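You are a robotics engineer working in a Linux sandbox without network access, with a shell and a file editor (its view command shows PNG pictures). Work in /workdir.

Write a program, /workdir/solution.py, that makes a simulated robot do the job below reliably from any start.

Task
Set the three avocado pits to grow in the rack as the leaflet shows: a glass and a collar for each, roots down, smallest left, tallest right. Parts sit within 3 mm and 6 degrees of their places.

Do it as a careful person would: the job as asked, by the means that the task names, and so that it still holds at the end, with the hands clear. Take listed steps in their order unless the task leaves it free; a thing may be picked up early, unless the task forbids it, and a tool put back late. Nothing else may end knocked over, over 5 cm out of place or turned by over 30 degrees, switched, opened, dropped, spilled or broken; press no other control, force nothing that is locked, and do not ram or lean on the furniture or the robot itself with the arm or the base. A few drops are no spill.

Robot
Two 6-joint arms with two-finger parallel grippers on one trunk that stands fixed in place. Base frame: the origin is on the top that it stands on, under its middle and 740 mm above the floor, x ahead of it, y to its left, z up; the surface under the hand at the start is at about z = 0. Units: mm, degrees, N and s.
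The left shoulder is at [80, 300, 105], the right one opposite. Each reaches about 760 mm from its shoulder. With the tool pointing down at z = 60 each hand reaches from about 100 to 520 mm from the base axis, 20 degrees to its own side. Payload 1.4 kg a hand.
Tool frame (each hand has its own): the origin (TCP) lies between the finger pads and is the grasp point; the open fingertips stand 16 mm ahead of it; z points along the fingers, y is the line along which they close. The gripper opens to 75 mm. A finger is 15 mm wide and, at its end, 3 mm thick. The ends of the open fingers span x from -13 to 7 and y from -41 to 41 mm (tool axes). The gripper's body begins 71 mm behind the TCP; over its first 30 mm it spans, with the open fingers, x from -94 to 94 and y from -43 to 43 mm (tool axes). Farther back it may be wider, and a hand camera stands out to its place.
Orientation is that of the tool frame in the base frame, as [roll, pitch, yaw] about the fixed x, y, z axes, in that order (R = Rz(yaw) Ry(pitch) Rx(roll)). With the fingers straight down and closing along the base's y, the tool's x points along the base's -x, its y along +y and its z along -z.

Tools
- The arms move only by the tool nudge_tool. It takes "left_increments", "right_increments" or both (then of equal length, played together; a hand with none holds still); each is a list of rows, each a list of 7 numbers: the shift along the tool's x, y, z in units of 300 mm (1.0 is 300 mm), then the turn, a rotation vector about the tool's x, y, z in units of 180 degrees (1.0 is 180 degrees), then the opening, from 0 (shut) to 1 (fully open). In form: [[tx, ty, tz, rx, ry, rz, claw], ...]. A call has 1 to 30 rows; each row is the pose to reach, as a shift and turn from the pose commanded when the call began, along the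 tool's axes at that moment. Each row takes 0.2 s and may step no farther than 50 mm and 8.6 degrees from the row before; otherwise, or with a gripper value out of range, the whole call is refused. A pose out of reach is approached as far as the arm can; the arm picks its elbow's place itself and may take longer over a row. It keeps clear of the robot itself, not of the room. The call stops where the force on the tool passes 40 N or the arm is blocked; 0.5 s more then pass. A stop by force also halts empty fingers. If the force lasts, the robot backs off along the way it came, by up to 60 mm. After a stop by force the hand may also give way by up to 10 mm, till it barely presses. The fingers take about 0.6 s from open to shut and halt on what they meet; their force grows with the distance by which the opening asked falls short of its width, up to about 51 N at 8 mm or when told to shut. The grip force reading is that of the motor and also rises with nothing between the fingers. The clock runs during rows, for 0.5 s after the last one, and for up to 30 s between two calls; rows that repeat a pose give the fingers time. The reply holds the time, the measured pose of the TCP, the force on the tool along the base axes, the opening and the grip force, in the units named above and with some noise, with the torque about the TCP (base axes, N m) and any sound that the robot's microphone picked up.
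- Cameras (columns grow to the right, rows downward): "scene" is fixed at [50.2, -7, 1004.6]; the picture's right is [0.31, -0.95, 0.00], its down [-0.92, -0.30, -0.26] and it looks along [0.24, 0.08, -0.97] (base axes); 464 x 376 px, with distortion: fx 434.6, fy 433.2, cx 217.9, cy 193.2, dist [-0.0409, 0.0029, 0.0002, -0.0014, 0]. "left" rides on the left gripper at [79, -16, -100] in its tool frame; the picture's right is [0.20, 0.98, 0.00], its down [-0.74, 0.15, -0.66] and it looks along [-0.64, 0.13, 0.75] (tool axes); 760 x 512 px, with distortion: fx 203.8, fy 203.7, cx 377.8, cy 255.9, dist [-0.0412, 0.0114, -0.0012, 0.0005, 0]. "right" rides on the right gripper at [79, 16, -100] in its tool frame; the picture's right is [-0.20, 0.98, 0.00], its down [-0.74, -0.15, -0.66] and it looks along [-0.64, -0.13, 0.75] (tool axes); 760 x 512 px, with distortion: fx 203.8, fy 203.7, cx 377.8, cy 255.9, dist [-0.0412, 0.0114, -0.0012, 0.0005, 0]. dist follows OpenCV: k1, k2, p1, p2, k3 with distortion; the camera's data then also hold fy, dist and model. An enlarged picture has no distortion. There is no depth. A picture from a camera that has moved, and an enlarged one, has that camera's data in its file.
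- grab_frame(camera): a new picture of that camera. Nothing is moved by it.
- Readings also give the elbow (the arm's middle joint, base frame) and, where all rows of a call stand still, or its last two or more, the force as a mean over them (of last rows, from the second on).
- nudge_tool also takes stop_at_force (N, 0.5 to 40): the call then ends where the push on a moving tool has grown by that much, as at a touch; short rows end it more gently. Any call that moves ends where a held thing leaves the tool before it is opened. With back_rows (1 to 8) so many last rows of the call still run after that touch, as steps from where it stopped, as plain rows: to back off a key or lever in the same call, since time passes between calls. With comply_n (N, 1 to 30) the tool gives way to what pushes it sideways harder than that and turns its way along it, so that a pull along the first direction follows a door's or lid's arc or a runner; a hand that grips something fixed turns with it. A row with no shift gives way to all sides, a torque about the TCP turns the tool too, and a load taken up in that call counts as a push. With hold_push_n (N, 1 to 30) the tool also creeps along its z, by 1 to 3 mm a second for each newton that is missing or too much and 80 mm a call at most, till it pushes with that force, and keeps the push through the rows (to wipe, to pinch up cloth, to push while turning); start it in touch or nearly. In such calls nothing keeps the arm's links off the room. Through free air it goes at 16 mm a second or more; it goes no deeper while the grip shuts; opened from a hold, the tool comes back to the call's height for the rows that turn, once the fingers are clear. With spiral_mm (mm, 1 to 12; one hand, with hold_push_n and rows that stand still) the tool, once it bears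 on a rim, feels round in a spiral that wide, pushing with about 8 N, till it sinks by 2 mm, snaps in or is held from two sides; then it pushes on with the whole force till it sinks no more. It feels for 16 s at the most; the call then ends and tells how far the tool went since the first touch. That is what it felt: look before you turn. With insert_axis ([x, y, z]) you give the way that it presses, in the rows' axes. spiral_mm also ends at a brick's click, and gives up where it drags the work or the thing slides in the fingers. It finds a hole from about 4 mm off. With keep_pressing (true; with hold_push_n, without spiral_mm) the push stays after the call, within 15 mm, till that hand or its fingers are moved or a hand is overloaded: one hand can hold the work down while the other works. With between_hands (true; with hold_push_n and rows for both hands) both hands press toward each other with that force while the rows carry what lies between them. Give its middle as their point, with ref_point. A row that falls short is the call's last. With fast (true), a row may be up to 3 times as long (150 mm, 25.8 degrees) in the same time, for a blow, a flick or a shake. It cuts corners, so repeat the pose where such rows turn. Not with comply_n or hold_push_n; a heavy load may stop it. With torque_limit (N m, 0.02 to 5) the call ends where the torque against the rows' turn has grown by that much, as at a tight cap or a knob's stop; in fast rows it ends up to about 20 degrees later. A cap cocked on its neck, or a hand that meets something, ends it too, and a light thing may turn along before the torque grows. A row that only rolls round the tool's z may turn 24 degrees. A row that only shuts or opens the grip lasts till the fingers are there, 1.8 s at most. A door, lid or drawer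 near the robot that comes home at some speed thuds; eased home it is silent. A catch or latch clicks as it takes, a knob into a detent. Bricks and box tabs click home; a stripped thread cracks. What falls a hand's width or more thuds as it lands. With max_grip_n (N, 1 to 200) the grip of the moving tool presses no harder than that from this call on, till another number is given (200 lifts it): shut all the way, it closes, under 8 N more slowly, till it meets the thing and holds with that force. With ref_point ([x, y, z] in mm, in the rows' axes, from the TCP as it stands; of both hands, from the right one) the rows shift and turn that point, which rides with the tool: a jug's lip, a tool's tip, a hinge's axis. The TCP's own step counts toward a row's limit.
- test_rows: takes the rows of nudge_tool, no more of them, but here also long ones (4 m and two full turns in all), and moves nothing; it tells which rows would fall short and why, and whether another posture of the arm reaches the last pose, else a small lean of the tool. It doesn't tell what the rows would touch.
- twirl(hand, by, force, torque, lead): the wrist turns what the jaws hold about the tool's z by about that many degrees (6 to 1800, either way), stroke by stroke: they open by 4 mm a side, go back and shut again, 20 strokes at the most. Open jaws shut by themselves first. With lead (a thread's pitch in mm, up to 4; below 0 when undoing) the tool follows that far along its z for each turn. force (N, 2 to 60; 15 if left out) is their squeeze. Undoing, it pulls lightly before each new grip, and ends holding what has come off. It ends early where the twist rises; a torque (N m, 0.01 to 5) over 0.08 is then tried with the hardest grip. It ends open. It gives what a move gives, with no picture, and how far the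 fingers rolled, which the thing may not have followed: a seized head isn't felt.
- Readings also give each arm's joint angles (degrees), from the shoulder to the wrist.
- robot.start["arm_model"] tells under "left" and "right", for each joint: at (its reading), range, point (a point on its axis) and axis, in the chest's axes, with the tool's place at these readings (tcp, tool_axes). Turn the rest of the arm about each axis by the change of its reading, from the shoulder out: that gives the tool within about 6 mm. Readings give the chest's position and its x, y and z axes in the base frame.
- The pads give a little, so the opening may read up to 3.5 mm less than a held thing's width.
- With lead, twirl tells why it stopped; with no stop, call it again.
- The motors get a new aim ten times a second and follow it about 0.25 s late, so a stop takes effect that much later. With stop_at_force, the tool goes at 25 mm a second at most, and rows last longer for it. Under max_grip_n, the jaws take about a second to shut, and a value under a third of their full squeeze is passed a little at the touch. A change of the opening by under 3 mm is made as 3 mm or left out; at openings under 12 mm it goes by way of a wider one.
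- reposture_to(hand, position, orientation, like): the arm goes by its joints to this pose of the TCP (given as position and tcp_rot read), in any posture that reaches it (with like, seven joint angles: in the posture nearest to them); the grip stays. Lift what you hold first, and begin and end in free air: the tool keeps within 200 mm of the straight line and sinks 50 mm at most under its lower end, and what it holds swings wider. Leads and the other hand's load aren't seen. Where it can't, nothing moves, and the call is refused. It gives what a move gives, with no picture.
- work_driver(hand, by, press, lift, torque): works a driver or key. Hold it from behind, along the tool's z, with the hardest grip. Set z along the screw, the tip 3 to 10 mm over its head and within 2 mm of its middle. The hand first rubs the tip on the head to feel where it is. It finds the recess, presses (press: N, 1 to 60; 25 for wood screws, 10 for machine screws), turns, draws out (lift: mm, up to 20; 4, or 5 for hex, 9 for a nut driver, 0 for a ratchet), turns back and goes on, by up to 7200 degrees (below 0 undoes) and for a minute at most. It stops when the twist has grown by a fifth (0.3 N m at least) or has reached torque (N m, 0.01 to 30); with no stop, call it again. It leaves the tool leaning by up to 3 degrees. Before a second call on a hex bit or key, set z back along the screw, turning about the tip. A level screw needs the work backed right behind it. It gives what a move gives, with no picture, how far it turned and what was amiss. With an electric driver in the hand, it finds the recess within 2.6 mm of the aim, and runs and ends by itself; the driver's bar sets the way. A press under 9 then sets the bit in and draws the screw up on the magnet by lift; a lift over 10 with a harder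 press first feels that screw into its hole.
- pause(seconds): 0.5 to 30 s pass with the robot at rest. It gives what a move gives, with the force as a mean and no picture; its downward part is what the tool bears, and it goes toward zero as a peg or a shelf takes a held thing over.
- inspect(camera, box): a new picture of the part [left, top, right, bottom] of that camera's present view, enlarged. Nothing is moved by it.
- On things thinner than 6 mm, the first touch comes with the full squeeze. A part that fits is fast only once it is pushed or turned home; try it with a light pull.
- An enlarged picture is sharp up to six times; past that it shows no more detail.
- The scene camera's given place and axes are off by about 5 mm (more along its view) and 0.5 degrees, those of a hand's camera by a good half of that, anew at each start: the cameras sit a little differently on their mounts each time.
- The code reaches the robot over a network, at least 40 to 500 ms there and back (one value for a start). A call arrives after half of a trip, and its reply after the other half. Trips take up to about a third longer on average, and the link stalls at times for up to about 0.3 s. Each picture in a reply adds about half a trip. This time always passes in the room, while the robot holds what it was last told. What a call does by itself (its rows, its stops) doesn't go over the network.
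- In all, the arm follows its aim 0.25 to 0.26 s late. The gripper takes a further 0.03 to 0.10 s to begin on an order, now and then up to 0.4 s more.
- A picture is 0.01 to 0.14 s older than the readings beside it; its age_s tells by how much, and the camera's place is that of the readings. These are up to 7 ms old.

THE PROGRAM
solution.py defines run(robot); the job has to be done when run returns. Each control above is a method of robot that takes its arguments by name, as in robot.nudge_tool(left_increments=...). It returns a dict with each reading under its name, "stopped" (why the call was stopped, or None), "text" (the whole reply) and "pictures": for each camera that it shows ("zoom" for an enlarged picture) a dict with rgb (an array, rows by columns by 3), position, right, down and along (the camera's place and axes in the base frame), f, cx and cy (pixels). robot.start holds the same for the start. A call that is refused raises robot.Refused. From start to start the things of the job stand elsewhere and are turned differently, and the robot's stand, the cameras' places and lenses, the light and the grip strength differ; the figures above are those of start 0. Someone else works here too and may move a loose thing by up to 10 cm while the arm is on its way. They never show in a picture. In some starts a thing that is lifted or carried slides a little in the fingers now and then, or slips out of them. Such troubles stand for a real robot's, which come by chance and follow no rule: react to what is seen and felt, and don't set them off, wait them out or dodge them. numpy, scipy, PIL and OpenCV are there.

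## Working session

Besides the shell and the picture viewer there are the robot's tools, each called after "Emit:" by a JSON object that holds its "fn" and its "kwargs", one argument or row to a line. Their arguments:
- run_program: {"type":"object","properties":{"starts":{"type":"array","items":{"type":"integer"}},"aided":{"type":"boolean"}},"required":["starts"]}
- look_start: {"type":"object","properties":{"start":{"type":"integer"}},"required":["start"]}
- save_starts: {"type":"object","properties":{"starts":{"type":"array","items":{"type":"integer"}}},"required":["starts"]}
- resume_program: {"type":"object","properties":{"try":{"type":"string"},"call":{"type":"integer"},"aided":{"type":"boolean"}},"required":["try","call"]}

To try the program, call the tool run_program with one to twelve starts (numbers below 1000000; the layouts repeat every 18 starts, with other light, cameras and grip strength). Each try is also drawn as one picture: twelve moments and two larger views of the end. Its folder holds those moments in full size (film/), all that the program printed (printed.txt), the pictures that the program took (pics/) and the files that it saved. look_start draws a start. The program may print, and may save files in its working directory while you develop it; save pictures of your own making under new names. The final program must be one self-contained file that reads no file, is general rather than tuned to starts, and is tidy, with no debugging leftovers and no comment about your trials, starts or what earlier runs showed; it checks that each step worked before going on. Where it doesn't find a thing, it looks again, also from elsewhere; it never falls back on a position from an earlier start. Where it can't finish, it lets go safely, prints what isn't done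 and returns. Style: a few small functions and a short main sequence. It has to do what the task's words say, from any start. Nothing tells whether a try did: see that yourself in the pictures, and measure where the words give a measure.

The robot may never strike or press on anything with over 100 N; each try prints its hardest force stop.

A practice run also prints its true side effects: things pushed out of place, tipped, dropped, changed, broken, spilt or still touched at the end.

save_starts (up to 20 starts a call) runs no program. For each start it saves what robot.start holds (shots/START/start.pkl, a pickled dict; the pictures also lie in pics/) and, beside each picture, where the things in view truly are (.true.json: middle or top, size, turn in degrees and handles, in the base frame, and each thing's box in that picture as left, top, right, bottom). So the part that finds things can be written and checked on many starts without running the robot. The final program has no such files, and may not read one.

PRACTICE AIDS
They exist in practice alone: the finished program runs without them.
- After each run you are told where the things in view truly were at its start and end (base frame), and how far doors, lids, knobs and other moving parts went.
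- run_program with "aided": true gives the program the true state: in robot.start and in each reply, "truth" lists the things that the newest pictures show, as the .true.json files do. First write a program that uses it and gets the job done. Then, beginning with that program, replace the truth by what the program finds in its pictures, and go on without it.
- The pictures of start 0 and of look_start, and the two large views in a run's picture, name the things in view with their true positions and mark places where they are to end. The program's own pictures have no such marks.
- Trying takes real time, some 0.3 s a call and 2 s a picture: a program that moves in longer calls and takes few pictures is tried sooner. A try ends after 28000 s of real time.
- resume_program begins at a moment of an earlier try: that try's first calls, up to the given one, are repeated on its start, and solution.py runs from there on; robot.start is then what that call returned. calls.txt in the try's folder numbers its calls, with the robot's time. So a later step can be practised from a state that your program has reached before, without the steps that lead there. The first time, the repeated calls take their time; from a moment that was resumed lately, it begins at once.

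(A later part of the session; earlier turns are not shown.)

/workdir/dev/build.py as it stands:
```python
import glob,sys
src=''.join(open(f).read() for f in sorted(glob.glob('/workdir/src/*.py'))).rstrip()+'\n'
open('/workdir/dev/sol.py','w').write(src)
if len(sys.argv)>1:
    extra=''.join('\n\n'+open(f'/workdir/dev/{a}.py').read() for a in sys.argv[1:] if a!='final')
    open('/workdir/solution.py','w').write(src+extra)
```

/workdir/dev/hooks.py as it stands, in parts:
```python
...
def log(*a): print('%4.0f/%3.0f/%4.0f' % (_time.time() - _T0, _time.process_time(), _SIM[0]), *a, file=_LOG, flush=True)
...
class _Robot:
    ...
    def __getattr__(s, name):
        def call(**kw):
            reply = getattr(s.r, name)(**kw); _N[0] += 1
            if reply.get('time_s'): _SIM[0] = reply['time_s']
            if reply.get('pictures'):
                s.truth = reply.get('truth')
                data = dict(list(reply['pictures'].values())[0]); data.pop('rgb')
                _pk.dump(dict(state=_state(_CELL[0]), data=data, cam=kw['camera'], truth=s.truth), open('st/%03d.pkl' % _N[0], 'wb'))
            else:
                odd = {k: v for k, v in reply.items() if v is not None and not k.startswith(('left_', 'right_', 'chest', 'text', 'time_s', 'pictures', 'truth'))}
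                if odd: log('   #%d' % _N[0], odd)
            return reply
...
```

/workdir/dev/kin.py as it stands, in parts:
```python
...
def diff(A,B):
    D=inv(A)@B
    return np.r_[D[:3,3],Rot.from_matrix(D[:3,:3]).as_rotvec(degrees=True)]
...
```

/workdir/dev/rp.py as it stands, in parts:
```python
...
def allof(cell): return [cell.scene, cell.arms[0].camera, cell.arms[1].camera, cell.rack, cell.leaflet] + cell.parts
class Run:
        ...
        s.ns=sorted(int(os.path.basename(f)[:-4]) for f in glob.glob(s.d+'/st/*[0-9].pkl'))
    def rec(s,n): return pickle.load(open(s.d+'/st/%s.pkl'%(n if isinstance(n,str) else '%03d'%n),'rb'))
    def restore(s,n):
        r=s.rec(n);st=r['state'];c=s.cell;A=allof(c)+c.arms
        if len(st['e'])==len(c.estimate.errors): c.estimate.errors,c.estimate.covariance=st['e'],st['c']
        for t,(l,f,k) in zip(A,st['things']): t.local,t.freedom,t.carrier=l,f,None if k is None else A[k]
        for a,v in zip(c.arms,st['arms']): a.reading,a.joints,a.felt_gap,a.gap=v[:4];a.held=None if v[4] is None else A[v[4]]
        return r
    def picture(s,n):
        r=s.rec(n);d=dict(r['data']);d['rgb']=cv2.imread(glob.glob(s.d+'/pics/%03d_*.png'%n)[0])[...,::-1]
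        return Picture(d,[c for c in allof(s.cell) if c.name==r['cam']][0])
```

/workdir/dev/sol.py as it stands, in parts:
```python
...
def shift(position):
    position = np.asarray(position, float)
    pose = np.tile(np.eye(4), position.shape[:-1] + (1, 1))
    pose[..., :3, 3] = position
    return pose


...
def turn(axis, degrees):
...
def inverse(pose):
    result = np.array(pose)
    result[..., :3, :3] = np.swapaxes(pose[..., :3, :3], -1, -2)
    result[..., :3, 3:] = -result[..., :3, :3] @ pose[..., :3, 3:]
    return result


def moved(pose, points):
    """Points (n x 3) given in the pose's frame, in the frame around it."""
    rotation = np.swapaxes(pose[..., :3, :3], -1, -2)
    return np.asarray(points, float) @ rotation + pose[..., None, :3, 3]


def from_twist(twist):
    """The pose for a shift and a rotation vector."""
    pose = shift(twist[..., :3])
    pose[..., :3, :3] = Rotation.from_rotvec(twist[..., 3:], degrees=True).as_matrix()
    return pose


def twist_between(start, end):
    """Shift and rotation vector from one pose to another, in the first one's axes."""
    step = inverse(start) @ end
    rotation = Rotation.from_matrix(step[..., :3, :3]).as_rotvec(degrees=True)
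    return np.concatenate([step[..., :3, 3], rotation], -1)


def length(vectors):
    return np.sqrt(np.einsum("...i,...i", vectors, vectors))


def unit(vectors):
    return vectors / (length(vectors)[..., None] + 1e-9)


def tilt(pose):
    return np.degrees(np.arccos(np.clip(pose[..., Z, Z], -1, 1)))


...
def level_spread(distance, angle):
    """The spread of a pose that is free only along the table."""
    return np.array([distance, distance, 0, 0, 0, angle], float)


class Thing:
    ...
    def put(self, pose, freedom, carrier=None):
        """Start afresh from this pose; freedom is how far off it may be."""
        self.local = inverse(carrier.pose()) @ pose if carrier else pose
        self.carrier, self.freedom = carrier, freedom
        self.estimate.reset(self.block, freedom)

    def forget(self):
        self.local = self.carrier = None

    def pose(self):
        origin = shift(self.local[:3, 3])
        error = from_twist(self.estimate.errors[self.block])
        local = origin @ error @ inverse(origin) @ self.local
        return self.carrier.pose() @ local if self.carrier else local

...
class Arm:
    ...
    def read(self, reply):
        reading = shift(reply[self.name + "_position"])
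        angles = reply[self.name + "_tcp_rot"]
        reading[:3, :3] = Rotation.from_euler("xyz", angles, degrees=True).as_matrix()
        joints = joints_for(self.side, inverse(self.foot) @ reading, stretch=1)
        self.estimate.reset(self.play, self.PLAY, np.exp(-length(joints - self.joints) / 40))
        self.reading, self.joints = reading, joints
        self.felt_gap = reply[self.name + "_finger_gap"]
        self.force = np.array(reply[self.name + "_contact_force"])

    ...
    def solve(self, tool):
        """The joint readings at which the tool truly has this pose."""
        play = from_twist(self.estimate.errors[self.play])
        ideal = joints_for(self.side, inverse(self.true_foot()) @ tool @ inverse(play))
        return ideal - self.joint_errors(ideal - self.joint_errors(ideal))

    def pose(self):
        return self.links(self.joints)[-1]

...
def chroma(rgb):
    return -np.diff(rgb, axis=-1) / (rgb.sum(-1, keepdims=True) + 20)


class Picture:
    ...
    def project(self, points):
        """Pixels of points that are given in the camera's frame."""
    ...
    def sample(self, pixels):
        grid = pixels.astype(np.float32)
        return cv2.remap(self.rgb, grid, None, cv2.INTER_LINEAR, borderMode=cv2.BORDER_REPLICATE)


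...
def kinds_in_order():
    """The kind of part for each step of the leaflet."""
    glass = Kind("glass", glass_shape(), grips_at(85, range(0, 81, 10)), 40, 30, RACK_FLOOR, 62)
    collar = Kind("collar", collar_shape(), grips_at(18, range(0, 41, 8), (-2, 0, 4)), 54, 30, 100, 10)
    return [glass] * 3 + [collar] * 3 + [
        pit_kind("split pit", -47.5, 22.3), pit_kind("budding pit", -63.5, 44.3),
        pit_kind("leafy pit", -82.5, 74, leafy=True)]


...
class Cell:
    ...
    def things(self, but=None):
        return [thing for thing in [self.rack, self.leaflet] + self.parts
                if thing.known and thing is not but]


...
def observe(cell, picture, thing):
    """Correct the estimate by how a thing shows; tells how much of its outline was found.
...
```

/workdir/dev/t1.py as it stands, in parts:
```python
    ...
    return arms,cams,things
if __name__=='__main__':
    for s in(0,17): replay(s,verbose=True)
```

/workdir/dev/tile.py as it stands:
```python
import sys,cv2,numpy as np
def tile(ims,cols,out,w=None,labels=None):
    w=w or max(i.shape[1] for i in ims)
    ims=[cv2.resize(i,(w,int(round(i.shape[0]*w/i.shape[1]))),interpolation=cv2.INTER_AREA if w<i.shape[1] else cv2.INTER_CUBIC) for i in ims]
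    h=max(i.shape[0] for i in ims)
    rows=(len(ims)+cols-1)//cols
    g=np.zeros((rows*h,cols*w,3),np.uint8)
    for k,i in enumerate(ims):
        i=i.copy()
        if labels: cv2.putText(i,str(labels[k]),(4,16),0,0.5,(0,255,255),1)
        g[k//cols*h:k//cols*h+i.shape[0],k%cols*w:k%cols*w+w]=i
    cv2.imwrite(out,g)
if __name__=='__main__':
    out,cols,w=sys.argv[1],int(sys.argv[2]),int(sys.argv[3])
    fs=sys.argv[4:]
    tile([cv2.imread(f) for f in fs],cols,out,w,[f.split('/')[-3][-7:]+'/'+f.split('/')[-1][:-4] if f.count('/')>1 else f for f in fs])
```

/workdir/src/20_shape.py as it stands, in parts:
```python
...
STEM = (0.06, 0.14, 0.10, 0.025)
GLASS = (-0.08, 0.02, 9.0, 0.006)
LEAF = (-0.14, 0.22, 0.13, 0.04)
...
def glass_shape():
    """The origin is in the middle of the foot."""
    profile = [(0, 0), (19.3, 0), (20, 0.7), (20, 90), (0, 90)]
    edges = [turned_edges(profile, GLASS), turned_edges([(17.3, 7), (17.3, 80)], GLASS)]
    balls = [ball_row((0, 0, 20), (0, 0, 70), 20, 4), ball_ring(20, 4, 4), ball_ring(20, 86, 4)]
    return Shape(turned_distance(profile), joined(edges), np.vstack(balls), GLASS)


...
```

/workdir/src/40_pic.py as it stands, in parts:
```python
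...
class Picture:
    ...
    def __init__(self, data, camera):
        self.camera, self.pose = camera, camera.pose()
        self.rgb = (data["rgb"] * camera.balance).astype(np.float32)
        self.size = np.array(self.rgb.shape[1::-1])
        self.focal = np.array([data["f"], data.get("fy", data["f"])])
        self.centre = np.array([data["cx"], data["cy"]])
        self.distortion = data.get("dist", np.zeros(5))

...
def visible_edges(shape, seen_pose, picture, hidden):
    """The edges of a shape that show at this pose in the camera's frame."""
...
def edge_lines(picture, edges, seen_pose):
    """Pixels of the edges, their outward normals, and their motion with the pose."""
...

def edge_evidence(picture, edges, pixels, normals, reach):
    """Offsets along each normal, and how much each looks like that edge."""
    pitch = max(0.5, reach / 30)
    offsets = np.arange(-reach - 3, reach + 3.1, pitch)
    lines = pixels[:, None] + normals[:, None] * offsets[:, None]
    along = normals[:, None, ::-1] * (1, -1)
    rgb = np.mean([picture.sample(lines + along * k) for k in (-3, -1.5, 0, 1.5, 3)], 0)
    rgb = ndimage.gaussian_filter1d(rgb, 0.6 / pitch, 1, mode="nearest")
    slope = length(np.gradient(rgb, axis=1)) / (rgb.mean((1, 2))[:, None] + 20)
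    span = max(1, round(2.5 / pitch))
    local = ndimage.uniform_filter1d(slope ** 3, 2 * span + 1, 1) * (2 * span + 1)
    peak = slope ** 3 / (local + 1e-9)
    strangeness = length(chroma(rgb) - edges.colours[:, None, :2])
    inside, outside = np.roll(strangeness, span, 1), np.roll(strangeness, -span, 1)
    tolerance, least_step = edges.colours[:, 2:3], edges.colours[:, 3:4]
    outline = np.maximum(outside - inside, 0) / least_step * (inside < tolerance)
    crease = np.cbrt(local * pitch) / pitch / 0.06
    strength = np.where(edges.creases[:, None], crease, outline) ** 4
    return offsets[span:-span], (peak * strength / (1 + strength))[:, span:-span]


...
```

View /workdir/view/a.png

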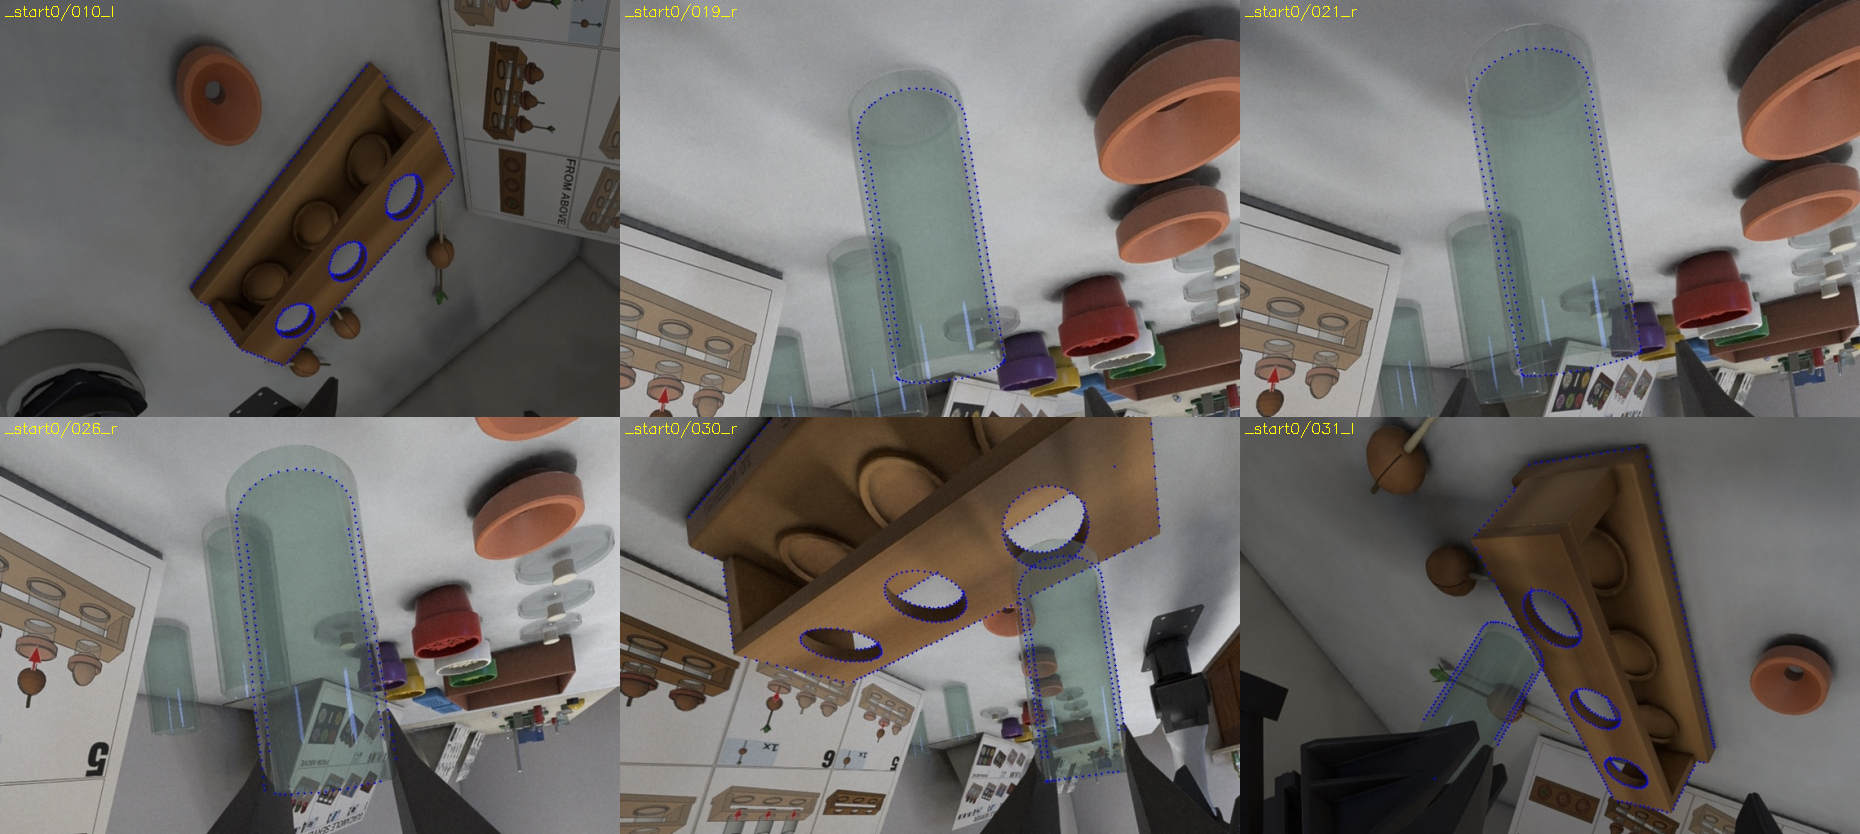

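```bash
cd /workdir && cat > dev/c4.py <<'E'
from rp import *
R=Run('007_start0');ims=[]
for n in (19,21,31,36,44,48,56,58,45):
    r=R.restore(n);pic=R.picture(n);th=R.cell.parts[n>45]
    if n in(31,36,44,45): observe(R.cell,pic,R.cell.rack)
    observe(R.cell,pic,th)
    P=inverse(pic.camera.pose())@th.pose();eye=inverse(P)[:3,3];side=unit(np.cross(eye,(0,0,1)))
    u,h=np.meshgrid(np.arange(-30,30,.2),np.arange(105,-20,-.2))
    im=pic.sample(pic.project(moved(P,u[...,None]*side+h[...,None]*(0,0,1))))
    prof=im[300:400].mean(0);g=np.full((200,300,3),255,np.uint8);m=prof[:20].mean()
    for k,col in enumerate([(0,0,255),(0,160,0),(255,0,0)]): cv2.polylines(g,[np.c_[np.arange(300),60-(prof[:,k]/m-1)*400].astype(np.int32)],False,col)
    ch=chroma(im);c=np.clip(128-ch[...,:1]*2500,0,255)*np.ones(3)
    ims.append(np.vstack([np.clip((im[...,::-1]/m-.9)*500+128,0,255),g,c]).astype(np.uint8))
tile(ims,9,'view/a.png',w=200)
E
python3 dev/c4.py
```

```text
Traceback (most recent call last):
  File "/workdir/dev/c4.py", line 4, in <module>
    r=R.restore(n);pic=R.picture(n);th=R.cell.parts[n>45]
                       ~~~~~~~~~^^^
  File "/workdir/dev/rp.py", line 20, in picture
    r=s.rec(n);d=dict(r['data']);d['rgb']=cv2.imread(glob.glob(s.d+'/pics/%03d_*.png'%n)[0])[...,::-1]
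                                                     ~~~~~~~~~~~~~~~~~~~~~~~~~~~~~~~~~~~^^^
IndexError: list index out of range
```

View /workdir/view/a.png

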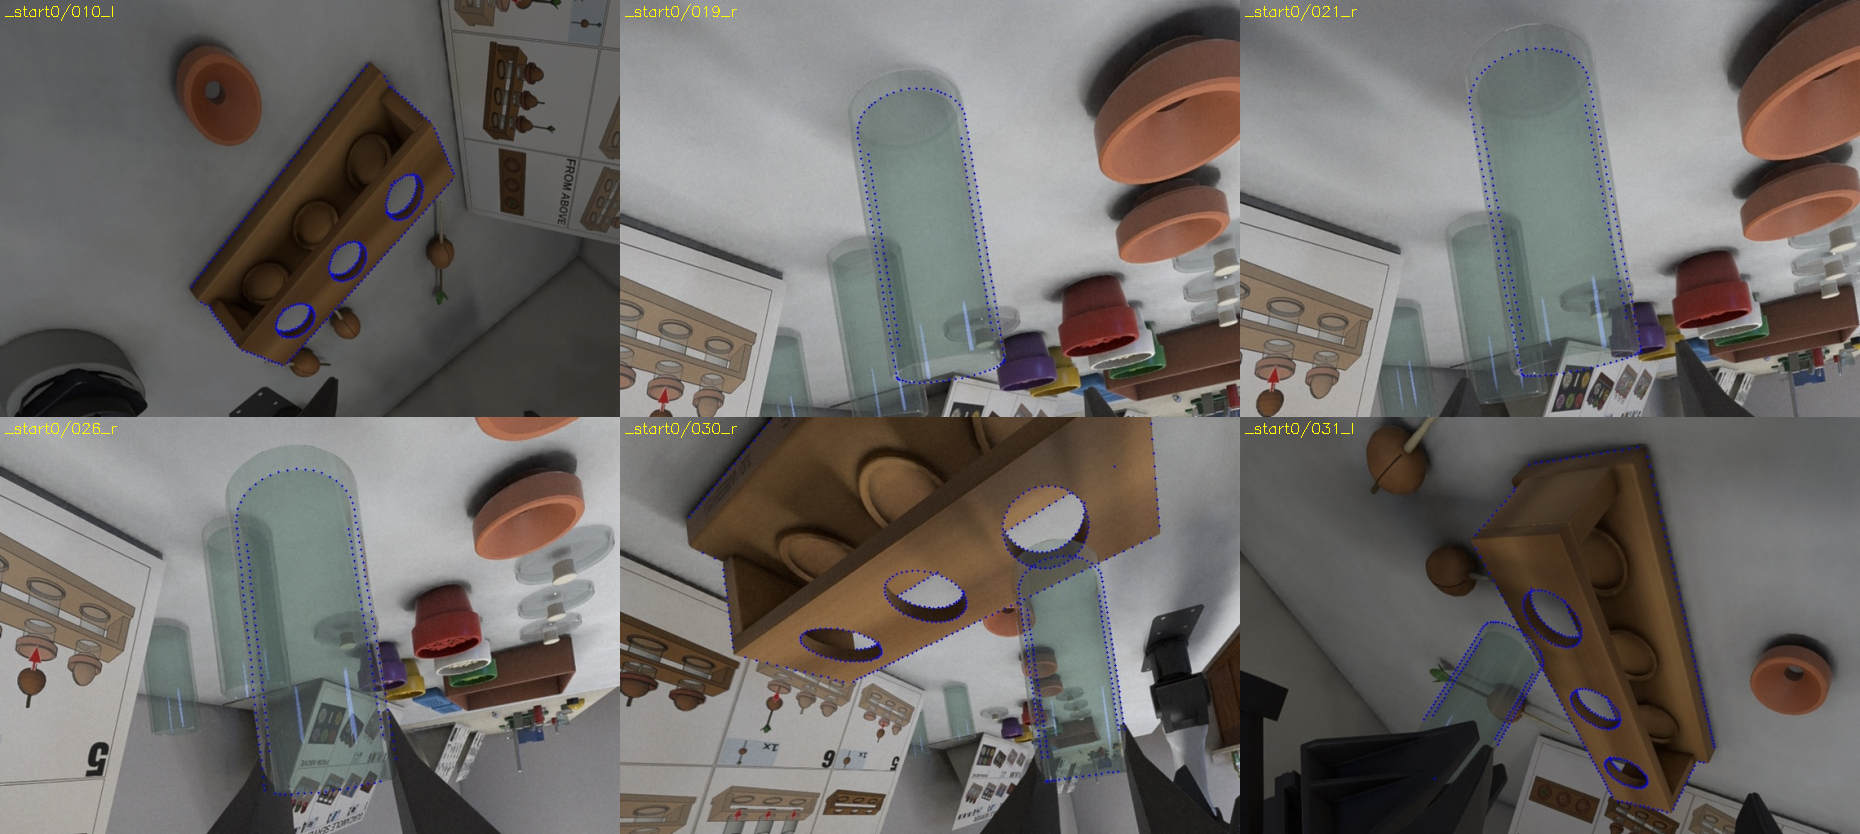

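```bash
cd /workdir && ls runs/007_start0/pics | grep png | tr '\n' ' ' | cut -c1-500; echo; ls runs/007_start0/pics | grep -c png; ls runs/007_start0/st | wc -l; du -sh runs/007_start0/*; df -h . | tail -1
```

```text
000_left.png 000_right.png 000_scene.png 001_zoom.png 006_zoom.png 008_zoom.png 012_zoom.png 015_zoom.png 017_zoom.png 020_zoom.png 024_zoom.png 027_zoom.png 033_zoom.png 034_zoom.png 035_zoom.png 038_zoom.png 039_zoom.png 040_zoom.png 043_zoom.png 045_zoom.png 046_zoom.png 053_zoom.png 054_zoom.png 055_zoom.png 060_zoom.png 062_zoom.png 070_zoom.png 071_zoom.png 072_zoom.png 075_zoom.png 076_zoom.png 077_zoom.png 087_zoom.png 089_zoom.png 090_zoom.png 104_zoom.png 105_zoom.png 106_zoom.png 110_

53
52
4.0K	runs/007_start0/calls.txt
2.6M	runs/007_start0/film
1.3M	runs/007_start0/film.png
32K	runs/007_start0/log.txt
4.2M	runs/007_start0/ov
23M	runs/007_start0/pics
0	runs/007_start0/printed.txt
52K	runs/007_start0/solution.py
12M	runs/007_start0/st
/dev/vda        252G  1.9G   80G   3% /
```

```bash
cd /workdir && python3 - <<'E'
p='dev/rp.py';s=open(p).read()
s=s.replace("glob.glob(s.d+'/pics/%03d_*.png'%n)[0]","s.files[n]").replace("    def rec(s,n)","        s.files=dict(zip(s.ns,sorted(glob.glob(s.d+'/pics/*.png'),key=lambda f:int(os.path.basename(f).split('_')[0]))[3:]))\n    def rec(s,n)")
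open(p,'w').write(s)
p='dev/hooks.py';s=open(p).read()
s=s.replace("if v is not None and not k.startswith(","if v is not None and 'joints allow' not in k and not k.startswith(")
open(p,'w').write(s)
E
rm view/a.png; python3 dev/c4.py
```

```text
(no output)
```

View /workdir/view/a.png

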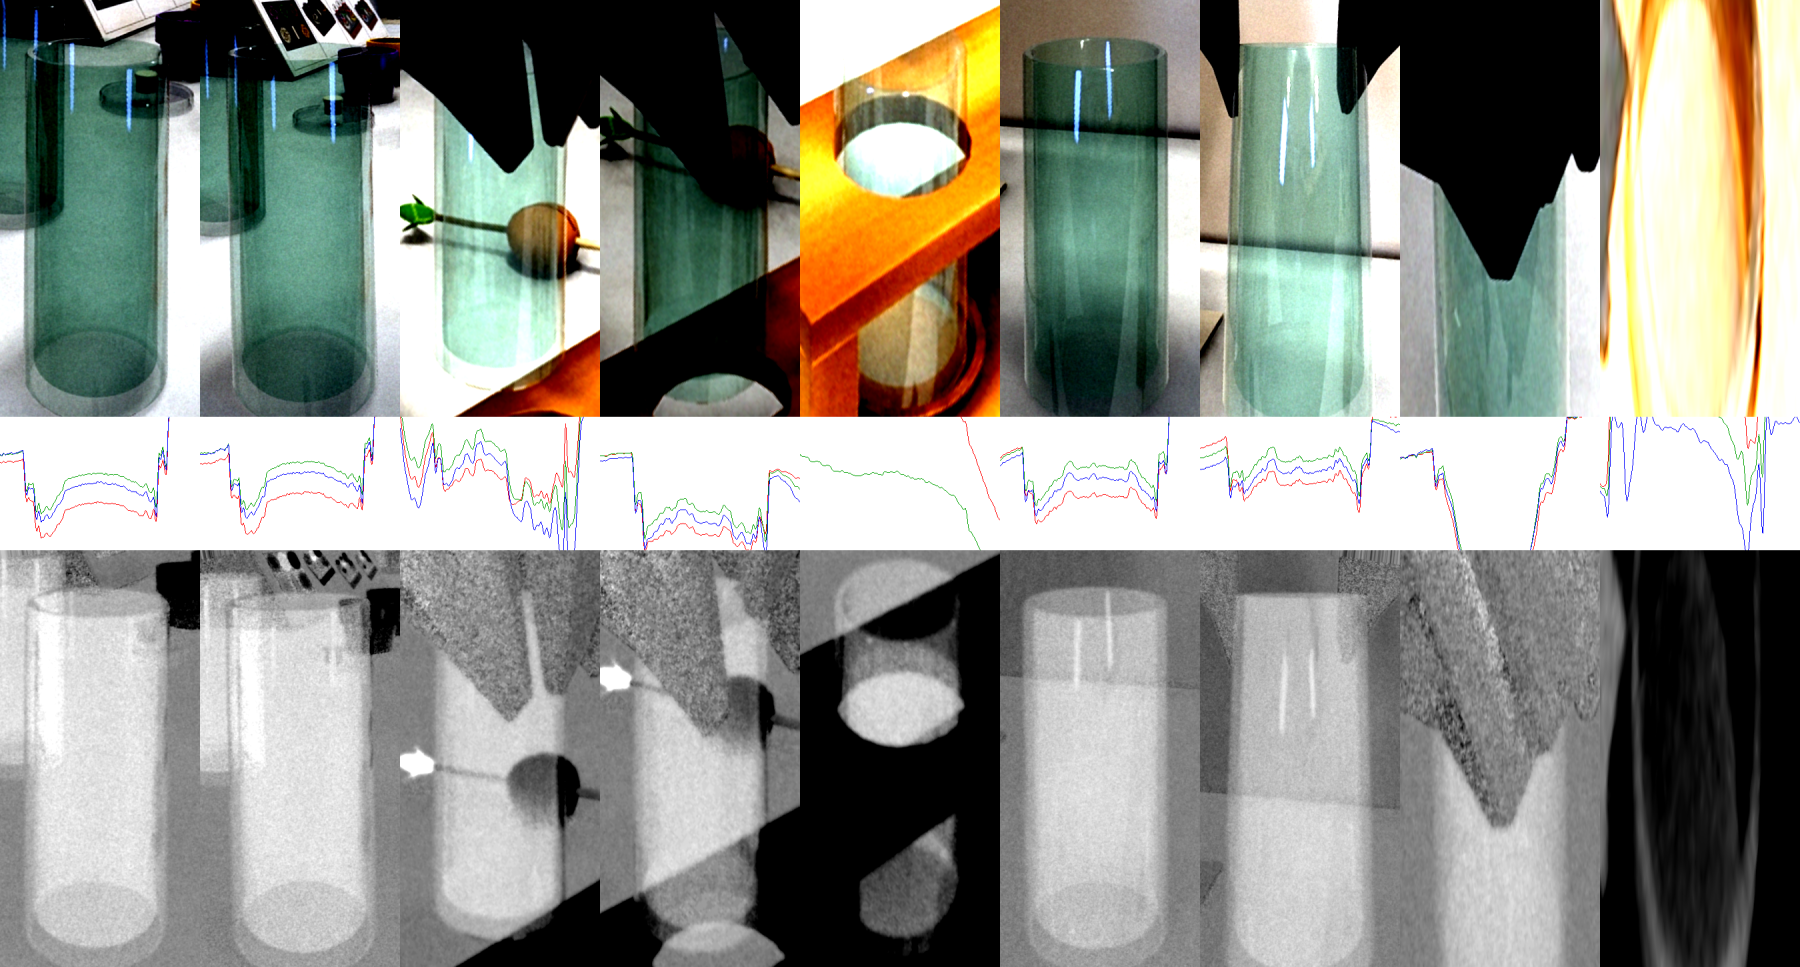

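```bash
cd /workdir && python3 - <<'E'
p='src/40_pic.py';s=open(p).read()
s=s[:s.index('def edge_evidence')]+'''def passes(ratio):
    """A soft test of whether a ratio is over one."""
    return 1 - 1 / (1 + np.maximum(ratio, 0) ** 4)


def edge_evidence(picture, edges, pixels, normals, reach):
    """Offsets along each normal, and how much each looks like that edge."""
    pitch = max(0.5, reach / 60)
    offsets = np.arange(-reach - 3, reach + 3.1, pitch)
    lines = pixels[:, None] + normals[:, None] * offsets[:, None]
    along = normals[:, None, ::-1] * (1, -1)
    rgb = np.mean([picture.sample(lines + along * k) for k in range(-3, 4)], 0)
    rgb = ndimage.gaussian_filter1d(rgb, 0.6 / pitch, 1, mode="nearest")
    slope = length(np.gradient(rgb, pitch, axis=1))
    span = max(1, round(2.5 / pitch))
    steepest = ndimage.maximum_filter1d(slope, 2 * span + 1, 1)
    sharp = passes(steepest / (picture.grain + 0.012 * rgb.mean(-1)))
    peak = (slope / (steepest + 1e-9)) ** 4
    peak /= ndimage.convolve1d(peak, np.ones(2 * span + 1), 1) + 1e-9
    strangeness = length(chroma(rgb) - edges.colours[:, None, :2])
    strangeness = ndimage.uniform_filter1d(strangeness, span, 1)
    inside, outside = np.roll(strangeness, span, 1), np.roll(strangeness, -span, 1)
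    tolerance, least_step = edges.colours[:, 2:3], edges.colours[:, 3:4]
    outline = passes((outside - inside) / least_step) * (inside < tolerance)
    evidence = peak * sharp * np.where(edges.creases[:, None], 1, outline)
    return offsets[span:-span], evidence[:, span:-span]


def match_edges(evidence, offsets, expected, width):
    """For each edge, the offset near the expected one and the trust in it."""
    window = np.exp(-0.5 * ((offsets[:, None] - offsets) / width) ** 2)
    cells = np.rint(np.interp(expected, offsets, np.arange(len(offsets)))).astype(int)
    rows = np.arange(len(evidence))
    total = (evidence @ window)[rows, cells] * (np.abs(expected) < offsets[-1]) + 1e-9
    moment = (evidence * offsets @ window)[rows, cells]
    return np.clip(moment / total, offsets[0], offsets[-1]), total / (total + 0.3)


def best_step(evidence, offsets, jacobian, stiffness, offset):
    """The change of pose that meets the most edges, and the information in them."""
    reach = offsets[-1]
    scatter = np.linalg.inv(stiffness + jacobian.T @ jacobian * 25 / len(jacobian) / reach ** 2)
    steps = TRIALS @ np.linalg.cholesky(scatter).T
    for width in np.maximum(np.geomspace(reach / 5, reach / 16, 8), 1.2):
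        found, trust = match_edges(evidence, offsets, steps @ jacobian.T, width)
        weighted = jacobian.T * trust[:, None] / width ** 2
        information = weighted @ jacobian
        pull = weighted @ found[..., None] - stiffness @ offset[:, None]
        steps = np.linalg.solve(information + stiffness, pull)[..., 0]
    strain = np.einsum("ki,ij,kj->k", steps + offset, stiffness, steps + offset)
    best = np.argmax(trust.sum(1) - strain / 2)
    return steps[best], information[best]


# offset: twist from the expected pose. noise: its covariance. share: how much of
# the outline that should show was found. count: how many pieces that outline has.
Fit = namedtuple("Fit", "offset noise share count")
NO_FIT = Fit(np.zeros(6), np.eye(6), 0.0, 0)
TRIALS = np.random.default_rng(0).normal(size=(48, 6)) * np.linspace(0, 1.5, 48)[:, None]


def fit_outline(picture, shape, seen_pose, prior, hidden):
    """Pull a shape onto the edges in the picture, from coarse to fine."""
    stiffness, offset = np.linalg.inv(prior), np.zeros(6)
    for scale in (3, 1.8, 0.6, 0):
        pose = seen_pose @ from_twist(offset)
        edges = visible_edges(shape, pose, picture, hidden)
        if np.sum(~edges.creases) < 16:
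            return NO_FIT
        pixels, normals, jacobian = edge_lines(picture, edges, pose)
        doubt = np.sqrt(np.einsum("ni,ij,nj->n", jacobian, prior, jacobian))
        reach = 4 + scale * min(np.percentile(doubt, 80), 50)
        offsets, evidence = edge_evidence(picture, edges, pixels, normals, reach)
        if scale > 1:
            evidence[edges.creases] = 0
        step, information = best_step(evidence, offsets, jacobian, stiffness, offset)
        offset = twist_between(seen_pose, pose @ from_twist(step))
    slack = max(1.2, 0.4 * picture.focal[0] / pose[Z, 3])
    trust = match_edges(evidence, offsets, jacobian @ step, slack)[1][~edges.creases]
    noise = np.linalg.inv(information + 1e-4 * np.eye(6))
    return Fit(offset, noise, np.mean(trust > 0.45), len(trust))


'''
s=s.replace('''        self.size = np.array''','''        self.grain = np.median(np.abs(np.diff(self.rgb[::3, ::2], axis=1))) * 0.8 + 0.3
        self.size = np.array''')
open(p,'w').write(s)
p='src/20_shape.py';s=open(p).read()
s=s.replace("[(17.3, 7), (17.3, 80)]","[(0, 8), (17, 8), (17, 80)]").replace("GLASS = (-0.08, 0.02, 9.0, 0.006)","GLASS = (-0.08, 0.03, 9.0, 0.003)")
open(p,'w').write(s)
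E
cat > dev/t3.py <<'E'
"""Replay a run's pictures through the present vision code: t3.py run [what...]"""
from rp import *
import re,time
MID={'glass': 45, 'collar': 12, 'rack': 41, 'split pit': -12.6, 'budding pit': -9.6, 'leafy pit': 6.7}
def overlay(pic,th,pose,hidden):
    im=np.clip(pic.rgb,0,255).astype(np.uint8)[...,::-1].copy();e=visible_edges(th.shape,pose,pic,hidden)
    if len(e.points)<3: return im
    px,nr,J=edge_lines(pic,e,pose);o,ev=edge_evidence(pic,e,px,nr,4);tr=match_edges(ev,o,np.zeros(len(px)),max(1.2,.4*pic.focal[0]/pose[2,3]))[1]
    lo=px.min(0)-20;w=np.ptp(px,axis=0).max()+40;k=400/w
    im=cv2.warpAffine(im,np.array([[k,0,-lo[0]*k],[0,k,-lo[1]*k]]),(400,400),flags=cv2.INTER_CUBIC);im=np.clip(im*(170/np.percentile(im,85)),0,255).astype(np.uint8)
    for p,t,c in zip((px-lo)*k,tr,e.creases): cv2.circle(im,tuple(np.rint(p).astype(int)),1,(255,255*int(c),0) if t>.45 else (0,255*int(c),255),-1)
    return im
def replay(d,show=lambda n,th:True,cb=None,upto=9999):
    R=Run(d);c=R.cell;A=allof(c)+c.arms;last=[None]*len(A);seen={};ims={}
    for m in re.finditer(r'#(\d+) \w ([a-z ]+?)(\d*) share',open(R.d+'/log.txt').read()): seen.setdefault(int(m[1]),[]).append((m[2],m[3]))
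    fits=[];orig=sol.fit_outline
    def fo(*a): f=orig(*a);fits.append((f,a));return f
    sol.fit_outline=fo
    for n in R.ns:
        if n>upto: break
        r=R.rec(n);st=r['state']
        for a,v in zip(c.arms,st['arms']):
            a.read({a.name+'_position':v[0][:3,3],a.name+'_tcp_rot':Rotation.from_matrix(v[0][:3,:3]).as_euler('xyz',degrees=True),a.name+'_finger_gap':v[2],a.name+'_contact_force':[0,0,0]})
        for i,(l,f,k) in enumerate(st['things']):
            if i<3: continue
            if l is None: A[i].forget()
            elif last[i] is None or not np.allclose(l,last[i]):
                A[i].put(l if k is None else A[k].pose()@l,f,None if k is None else A[k])
                if i==3 and r['truth']:
                    t=[t for t in R.start['truth'] if 'rack' in t['name']][0];P=shift(t['centre'][:2]+[0])@turn(Z,t['yaw'])
                    A[i].put(P@turn(Z,180*(P[:3,0]@l[:3,0]<0)),level_spread(.3,.3));A[i].freedom=f
            last[i]=l
        pic=R.picture(n)
        for name,idx in seen.get(n,[]):
            cand=[t for t in c.things() if t.name==name]
            if not cand: continue
            th=c.parts[int(idx)] if idx else min(cand,key=lambda t:(t.carrier not in c.arms)*999+length(pic.project(moved(inverse(pic.pose)@t.pose(),[(0,0,MID[name])]))[0]-pic.size/2))
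            if not th.known: continue
            fits.clear();t0=time.time();sh=observe(c,pic,th);f,a=max(fits,key=lambda t:t[0].share)
            if cb and f.count: cb(n,pic,th,a[2]@from_twist(f.offset),f,a[4],r)
            if show(n,th) and f.count:
                m=moved(th.pose(),[(0,0,MID[name])])[0];ts=[t for t in r['truth'] or [] if name.split()[0] in t['name']];tx=''
                if ts: t=min(ts,key=lambda t:length(t['centre']-m));tx='err %s tilt %.1f/%s'%(' '.join('%.1f'%x for x in m-t['centre']),tilt(th.pose()),t['tilt'])
                print(n,pic.camera.name[0],name[:5],'/'.join('%.2f'%t[0].share for t in fits),f.count,'off %.1f %.1f'%(length(f.offset[:3]),length(f.offset[3:5])),tx if name!='rack' else '')
                ims['%d%s %s %.2f'%(n,pic.camera.name[0],name[:5],f.share)]=overlay(pic,th,a[2]@from_twist(f.offset),a[4])
    sol.fit_outline=orig
    return R,ims
if __name__=='__main__':
    ns=[int(a) for a in sys.argv[2:] if a.isdigit()];ks=[a for a in sys.argv[2:] if not a.isdigit()]
    R,ims=replay(sys.argv[1],lambda n,th:(not ns or n in ns) and (not ks or any(k in th.name for k in ks)),upto=max(ns or [9999]))
    ks=list(ims)[:15];tile([ims[k] for k in ks],min(5,len(ks)),'view/a.png',w=360,labels=ks)
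E
python3 dev/build.py; time python3 dev/t3.py 007_start0 glass collar
```

```text
19 r glass 0.79/0.80/0.79 202 off 5.4 0.1 err 2.5 1.7 0.0 tilt 0.0/0
21 r glass 0.79/0.80/0.79 202 off 2.0 1.1 err 2.7 1.8 0.0 tilt 0.1/0
26 r glass 0.77/0.73/0.73 185 off 9.9 2.4 err 3.1 4.2 0.3 tilt 2.9/1
27 l glass 0.76/0.77/0.80 132 off 3.8 6.0 err 3.1 1.9 0.5 tilt 1.8/1
30 r glass 0.83/0.82/0.82 189 off 1.3 2.1 err 0.6 0.3 0.3 tilt 4.1/5
31 l glass 0.82/0.82/0.82 153 off 2.5 3.2 err -0.6 0.9 -0.8 tilt 4.6/5
32 s glass 0.76/0.76/0.00 17 off 1.5 0.1 err 0.2 0.5 -1.1 tilt 4.5/5
35 r glass 0.84/0.88/0.86 190 off 3.0 1.5 err 0.6 0.7 0.2 tilt 2.2/2
36 l glass 0.84/0.84/0.79 162 off 2.1 0.7 err 1.0 0.4 0.6 tilt 2.1/2
43 r glass 0.91 164 off 2.0 0.1 err 1.2 -2.2 0.1 tilt 0.2/0
44 l glass 0.94 133 off 4.1 0.8 err 0.7 -1.3 0.5 tilt 0.5/0
45 s glass 0.76/0.75/0.70 87 off 1.0 0.3 err 0.7 -0.3 0.6 tilt 0.2/0
48 l glass 0.87 202 off 5.3 1.6 err 1.2 1.3 -0.0 tilt 0.1/0
50 l glass 0.88 203 off 0.9 0.7 err 0.6 0.8 -0.0 tilt 0.2/0
56 l glass 0.89 189 off 11.0 1.5 err 1.8 3.5 1.7 tilt 1.1/1
57 r glass 0.83/0.85/0.85 190 off 12.1 3.7 err 1.8 3.7 1.5 tilt 0.8/1
58 s glass 0.76/0.96 136 off 6.9 6.8 err -5.1 0.1 -0.5 tilt 5.2/1
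60 l glass 0.85/0.86/0.86 187 off 2.0 5.8 err 0.5 -0.2 0.9 tilt 4.1/6
61 r glass 0.90 168 off 3.3 0.3 err 1.2 0.7 1.2 tilt 4.1/6
71 l glass 0.84/0.83/0.84 187 off 0.2 0.5 err 1.9 2.1 1.3 tilt 0.6/2
72 r glass 0.86 167 off 1.2 0.6 err 1.4 1.6 0.9 tilt 0.5/2
85 l glass 0.54/0.57/0.56 75 off 3.8 3.6 err -25.8 15.8 -37.0 tilt 0.0/90
86 r glass 0.84/0.84/0.84 90 off 2.4 1.8 err 1.6 -1.0 0.1 tilt 1.0/0
90 l glass 0.89 202 off 1.6 0.9 err 0.2 -0.9 0.0 tilt 0.1/0
92 l glass 0.90 202 off 0.5 0.8 err -0.1 -1.0 -0.0 tilt 0.2/0
97 l glass 0.87 188 off 8.5 1.3 err -0.8 0.1 1.5 tilt 1.8/2
98 r glass 0.81/0.80/0.82 168 off 2.7 2.7 err -0.7 0.3 1.4 tilt 1.8/2
99 s glass 0.76/0.87 110 off 2.2 9.5 err -4.1 0.2 1.3 tilt 2.0/2
101 l glass 0.87 189 off 1.2 2.8 err 2.1 2.5 0.9 tilt 2.9/4
102 r glass 0.83/0.86/0.87 174 off 0.4 5.6 err 1.8 2.0 -0.0 tilt 2.9/4
112 l glass 0.83/0.83/0.84 190 off 0.1 0.9 err 1.0 2.1 -0.7 tilt 3.2/4
113 r glass 0.76/0.74/0.76 169 off 2.1 0.2 err 1.4 2.1 -0.0 tilt 3.2/4
114 s glass 1.00 23 off 2.4 0.1 err 0.1 1.7 -0.1 tilt 3.4/4
121 l glass 0.84/0.84/0.86 98 off 7.6 1.6 err 2.9 -0.2 -9.2 tilt 2.1/8
122 r glass 0.40/0.41/0.41 129 off 3.8 4.6 err -20.9 16.3 -37.0 tilt 0.0/90
123 s glass 0.74/0.69/0.75 133 off 4.8 5.5 err -25.8 16.9 -37.8 tilt 5.6/90
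126 r colla 0.40/0.39/0.40 72 off 7.9 0.4 err 0.0 0.0 0.0 tilt 0.0/0
real	0m31.784s
user	0m38.514s
sys	0m0.365s
```

```bash
cd /workdir && rm view/a.png; python3 dev/t3.py 007_start0 19 26 35 43 56 57 58 72 99 121 126 | grep rack
```

```text
35 r rack 0.73/0.73/0.73 203 off 1.6 0.2 
43 r rack 0.57/0.57/0.57 303 off 1.1 0.1 
72 r rack 0.65/0.66/0.66 184 off 0.2 0.4 
121 l rack 0.49/0.53/0.53 129 off 8.2 0.4 
```

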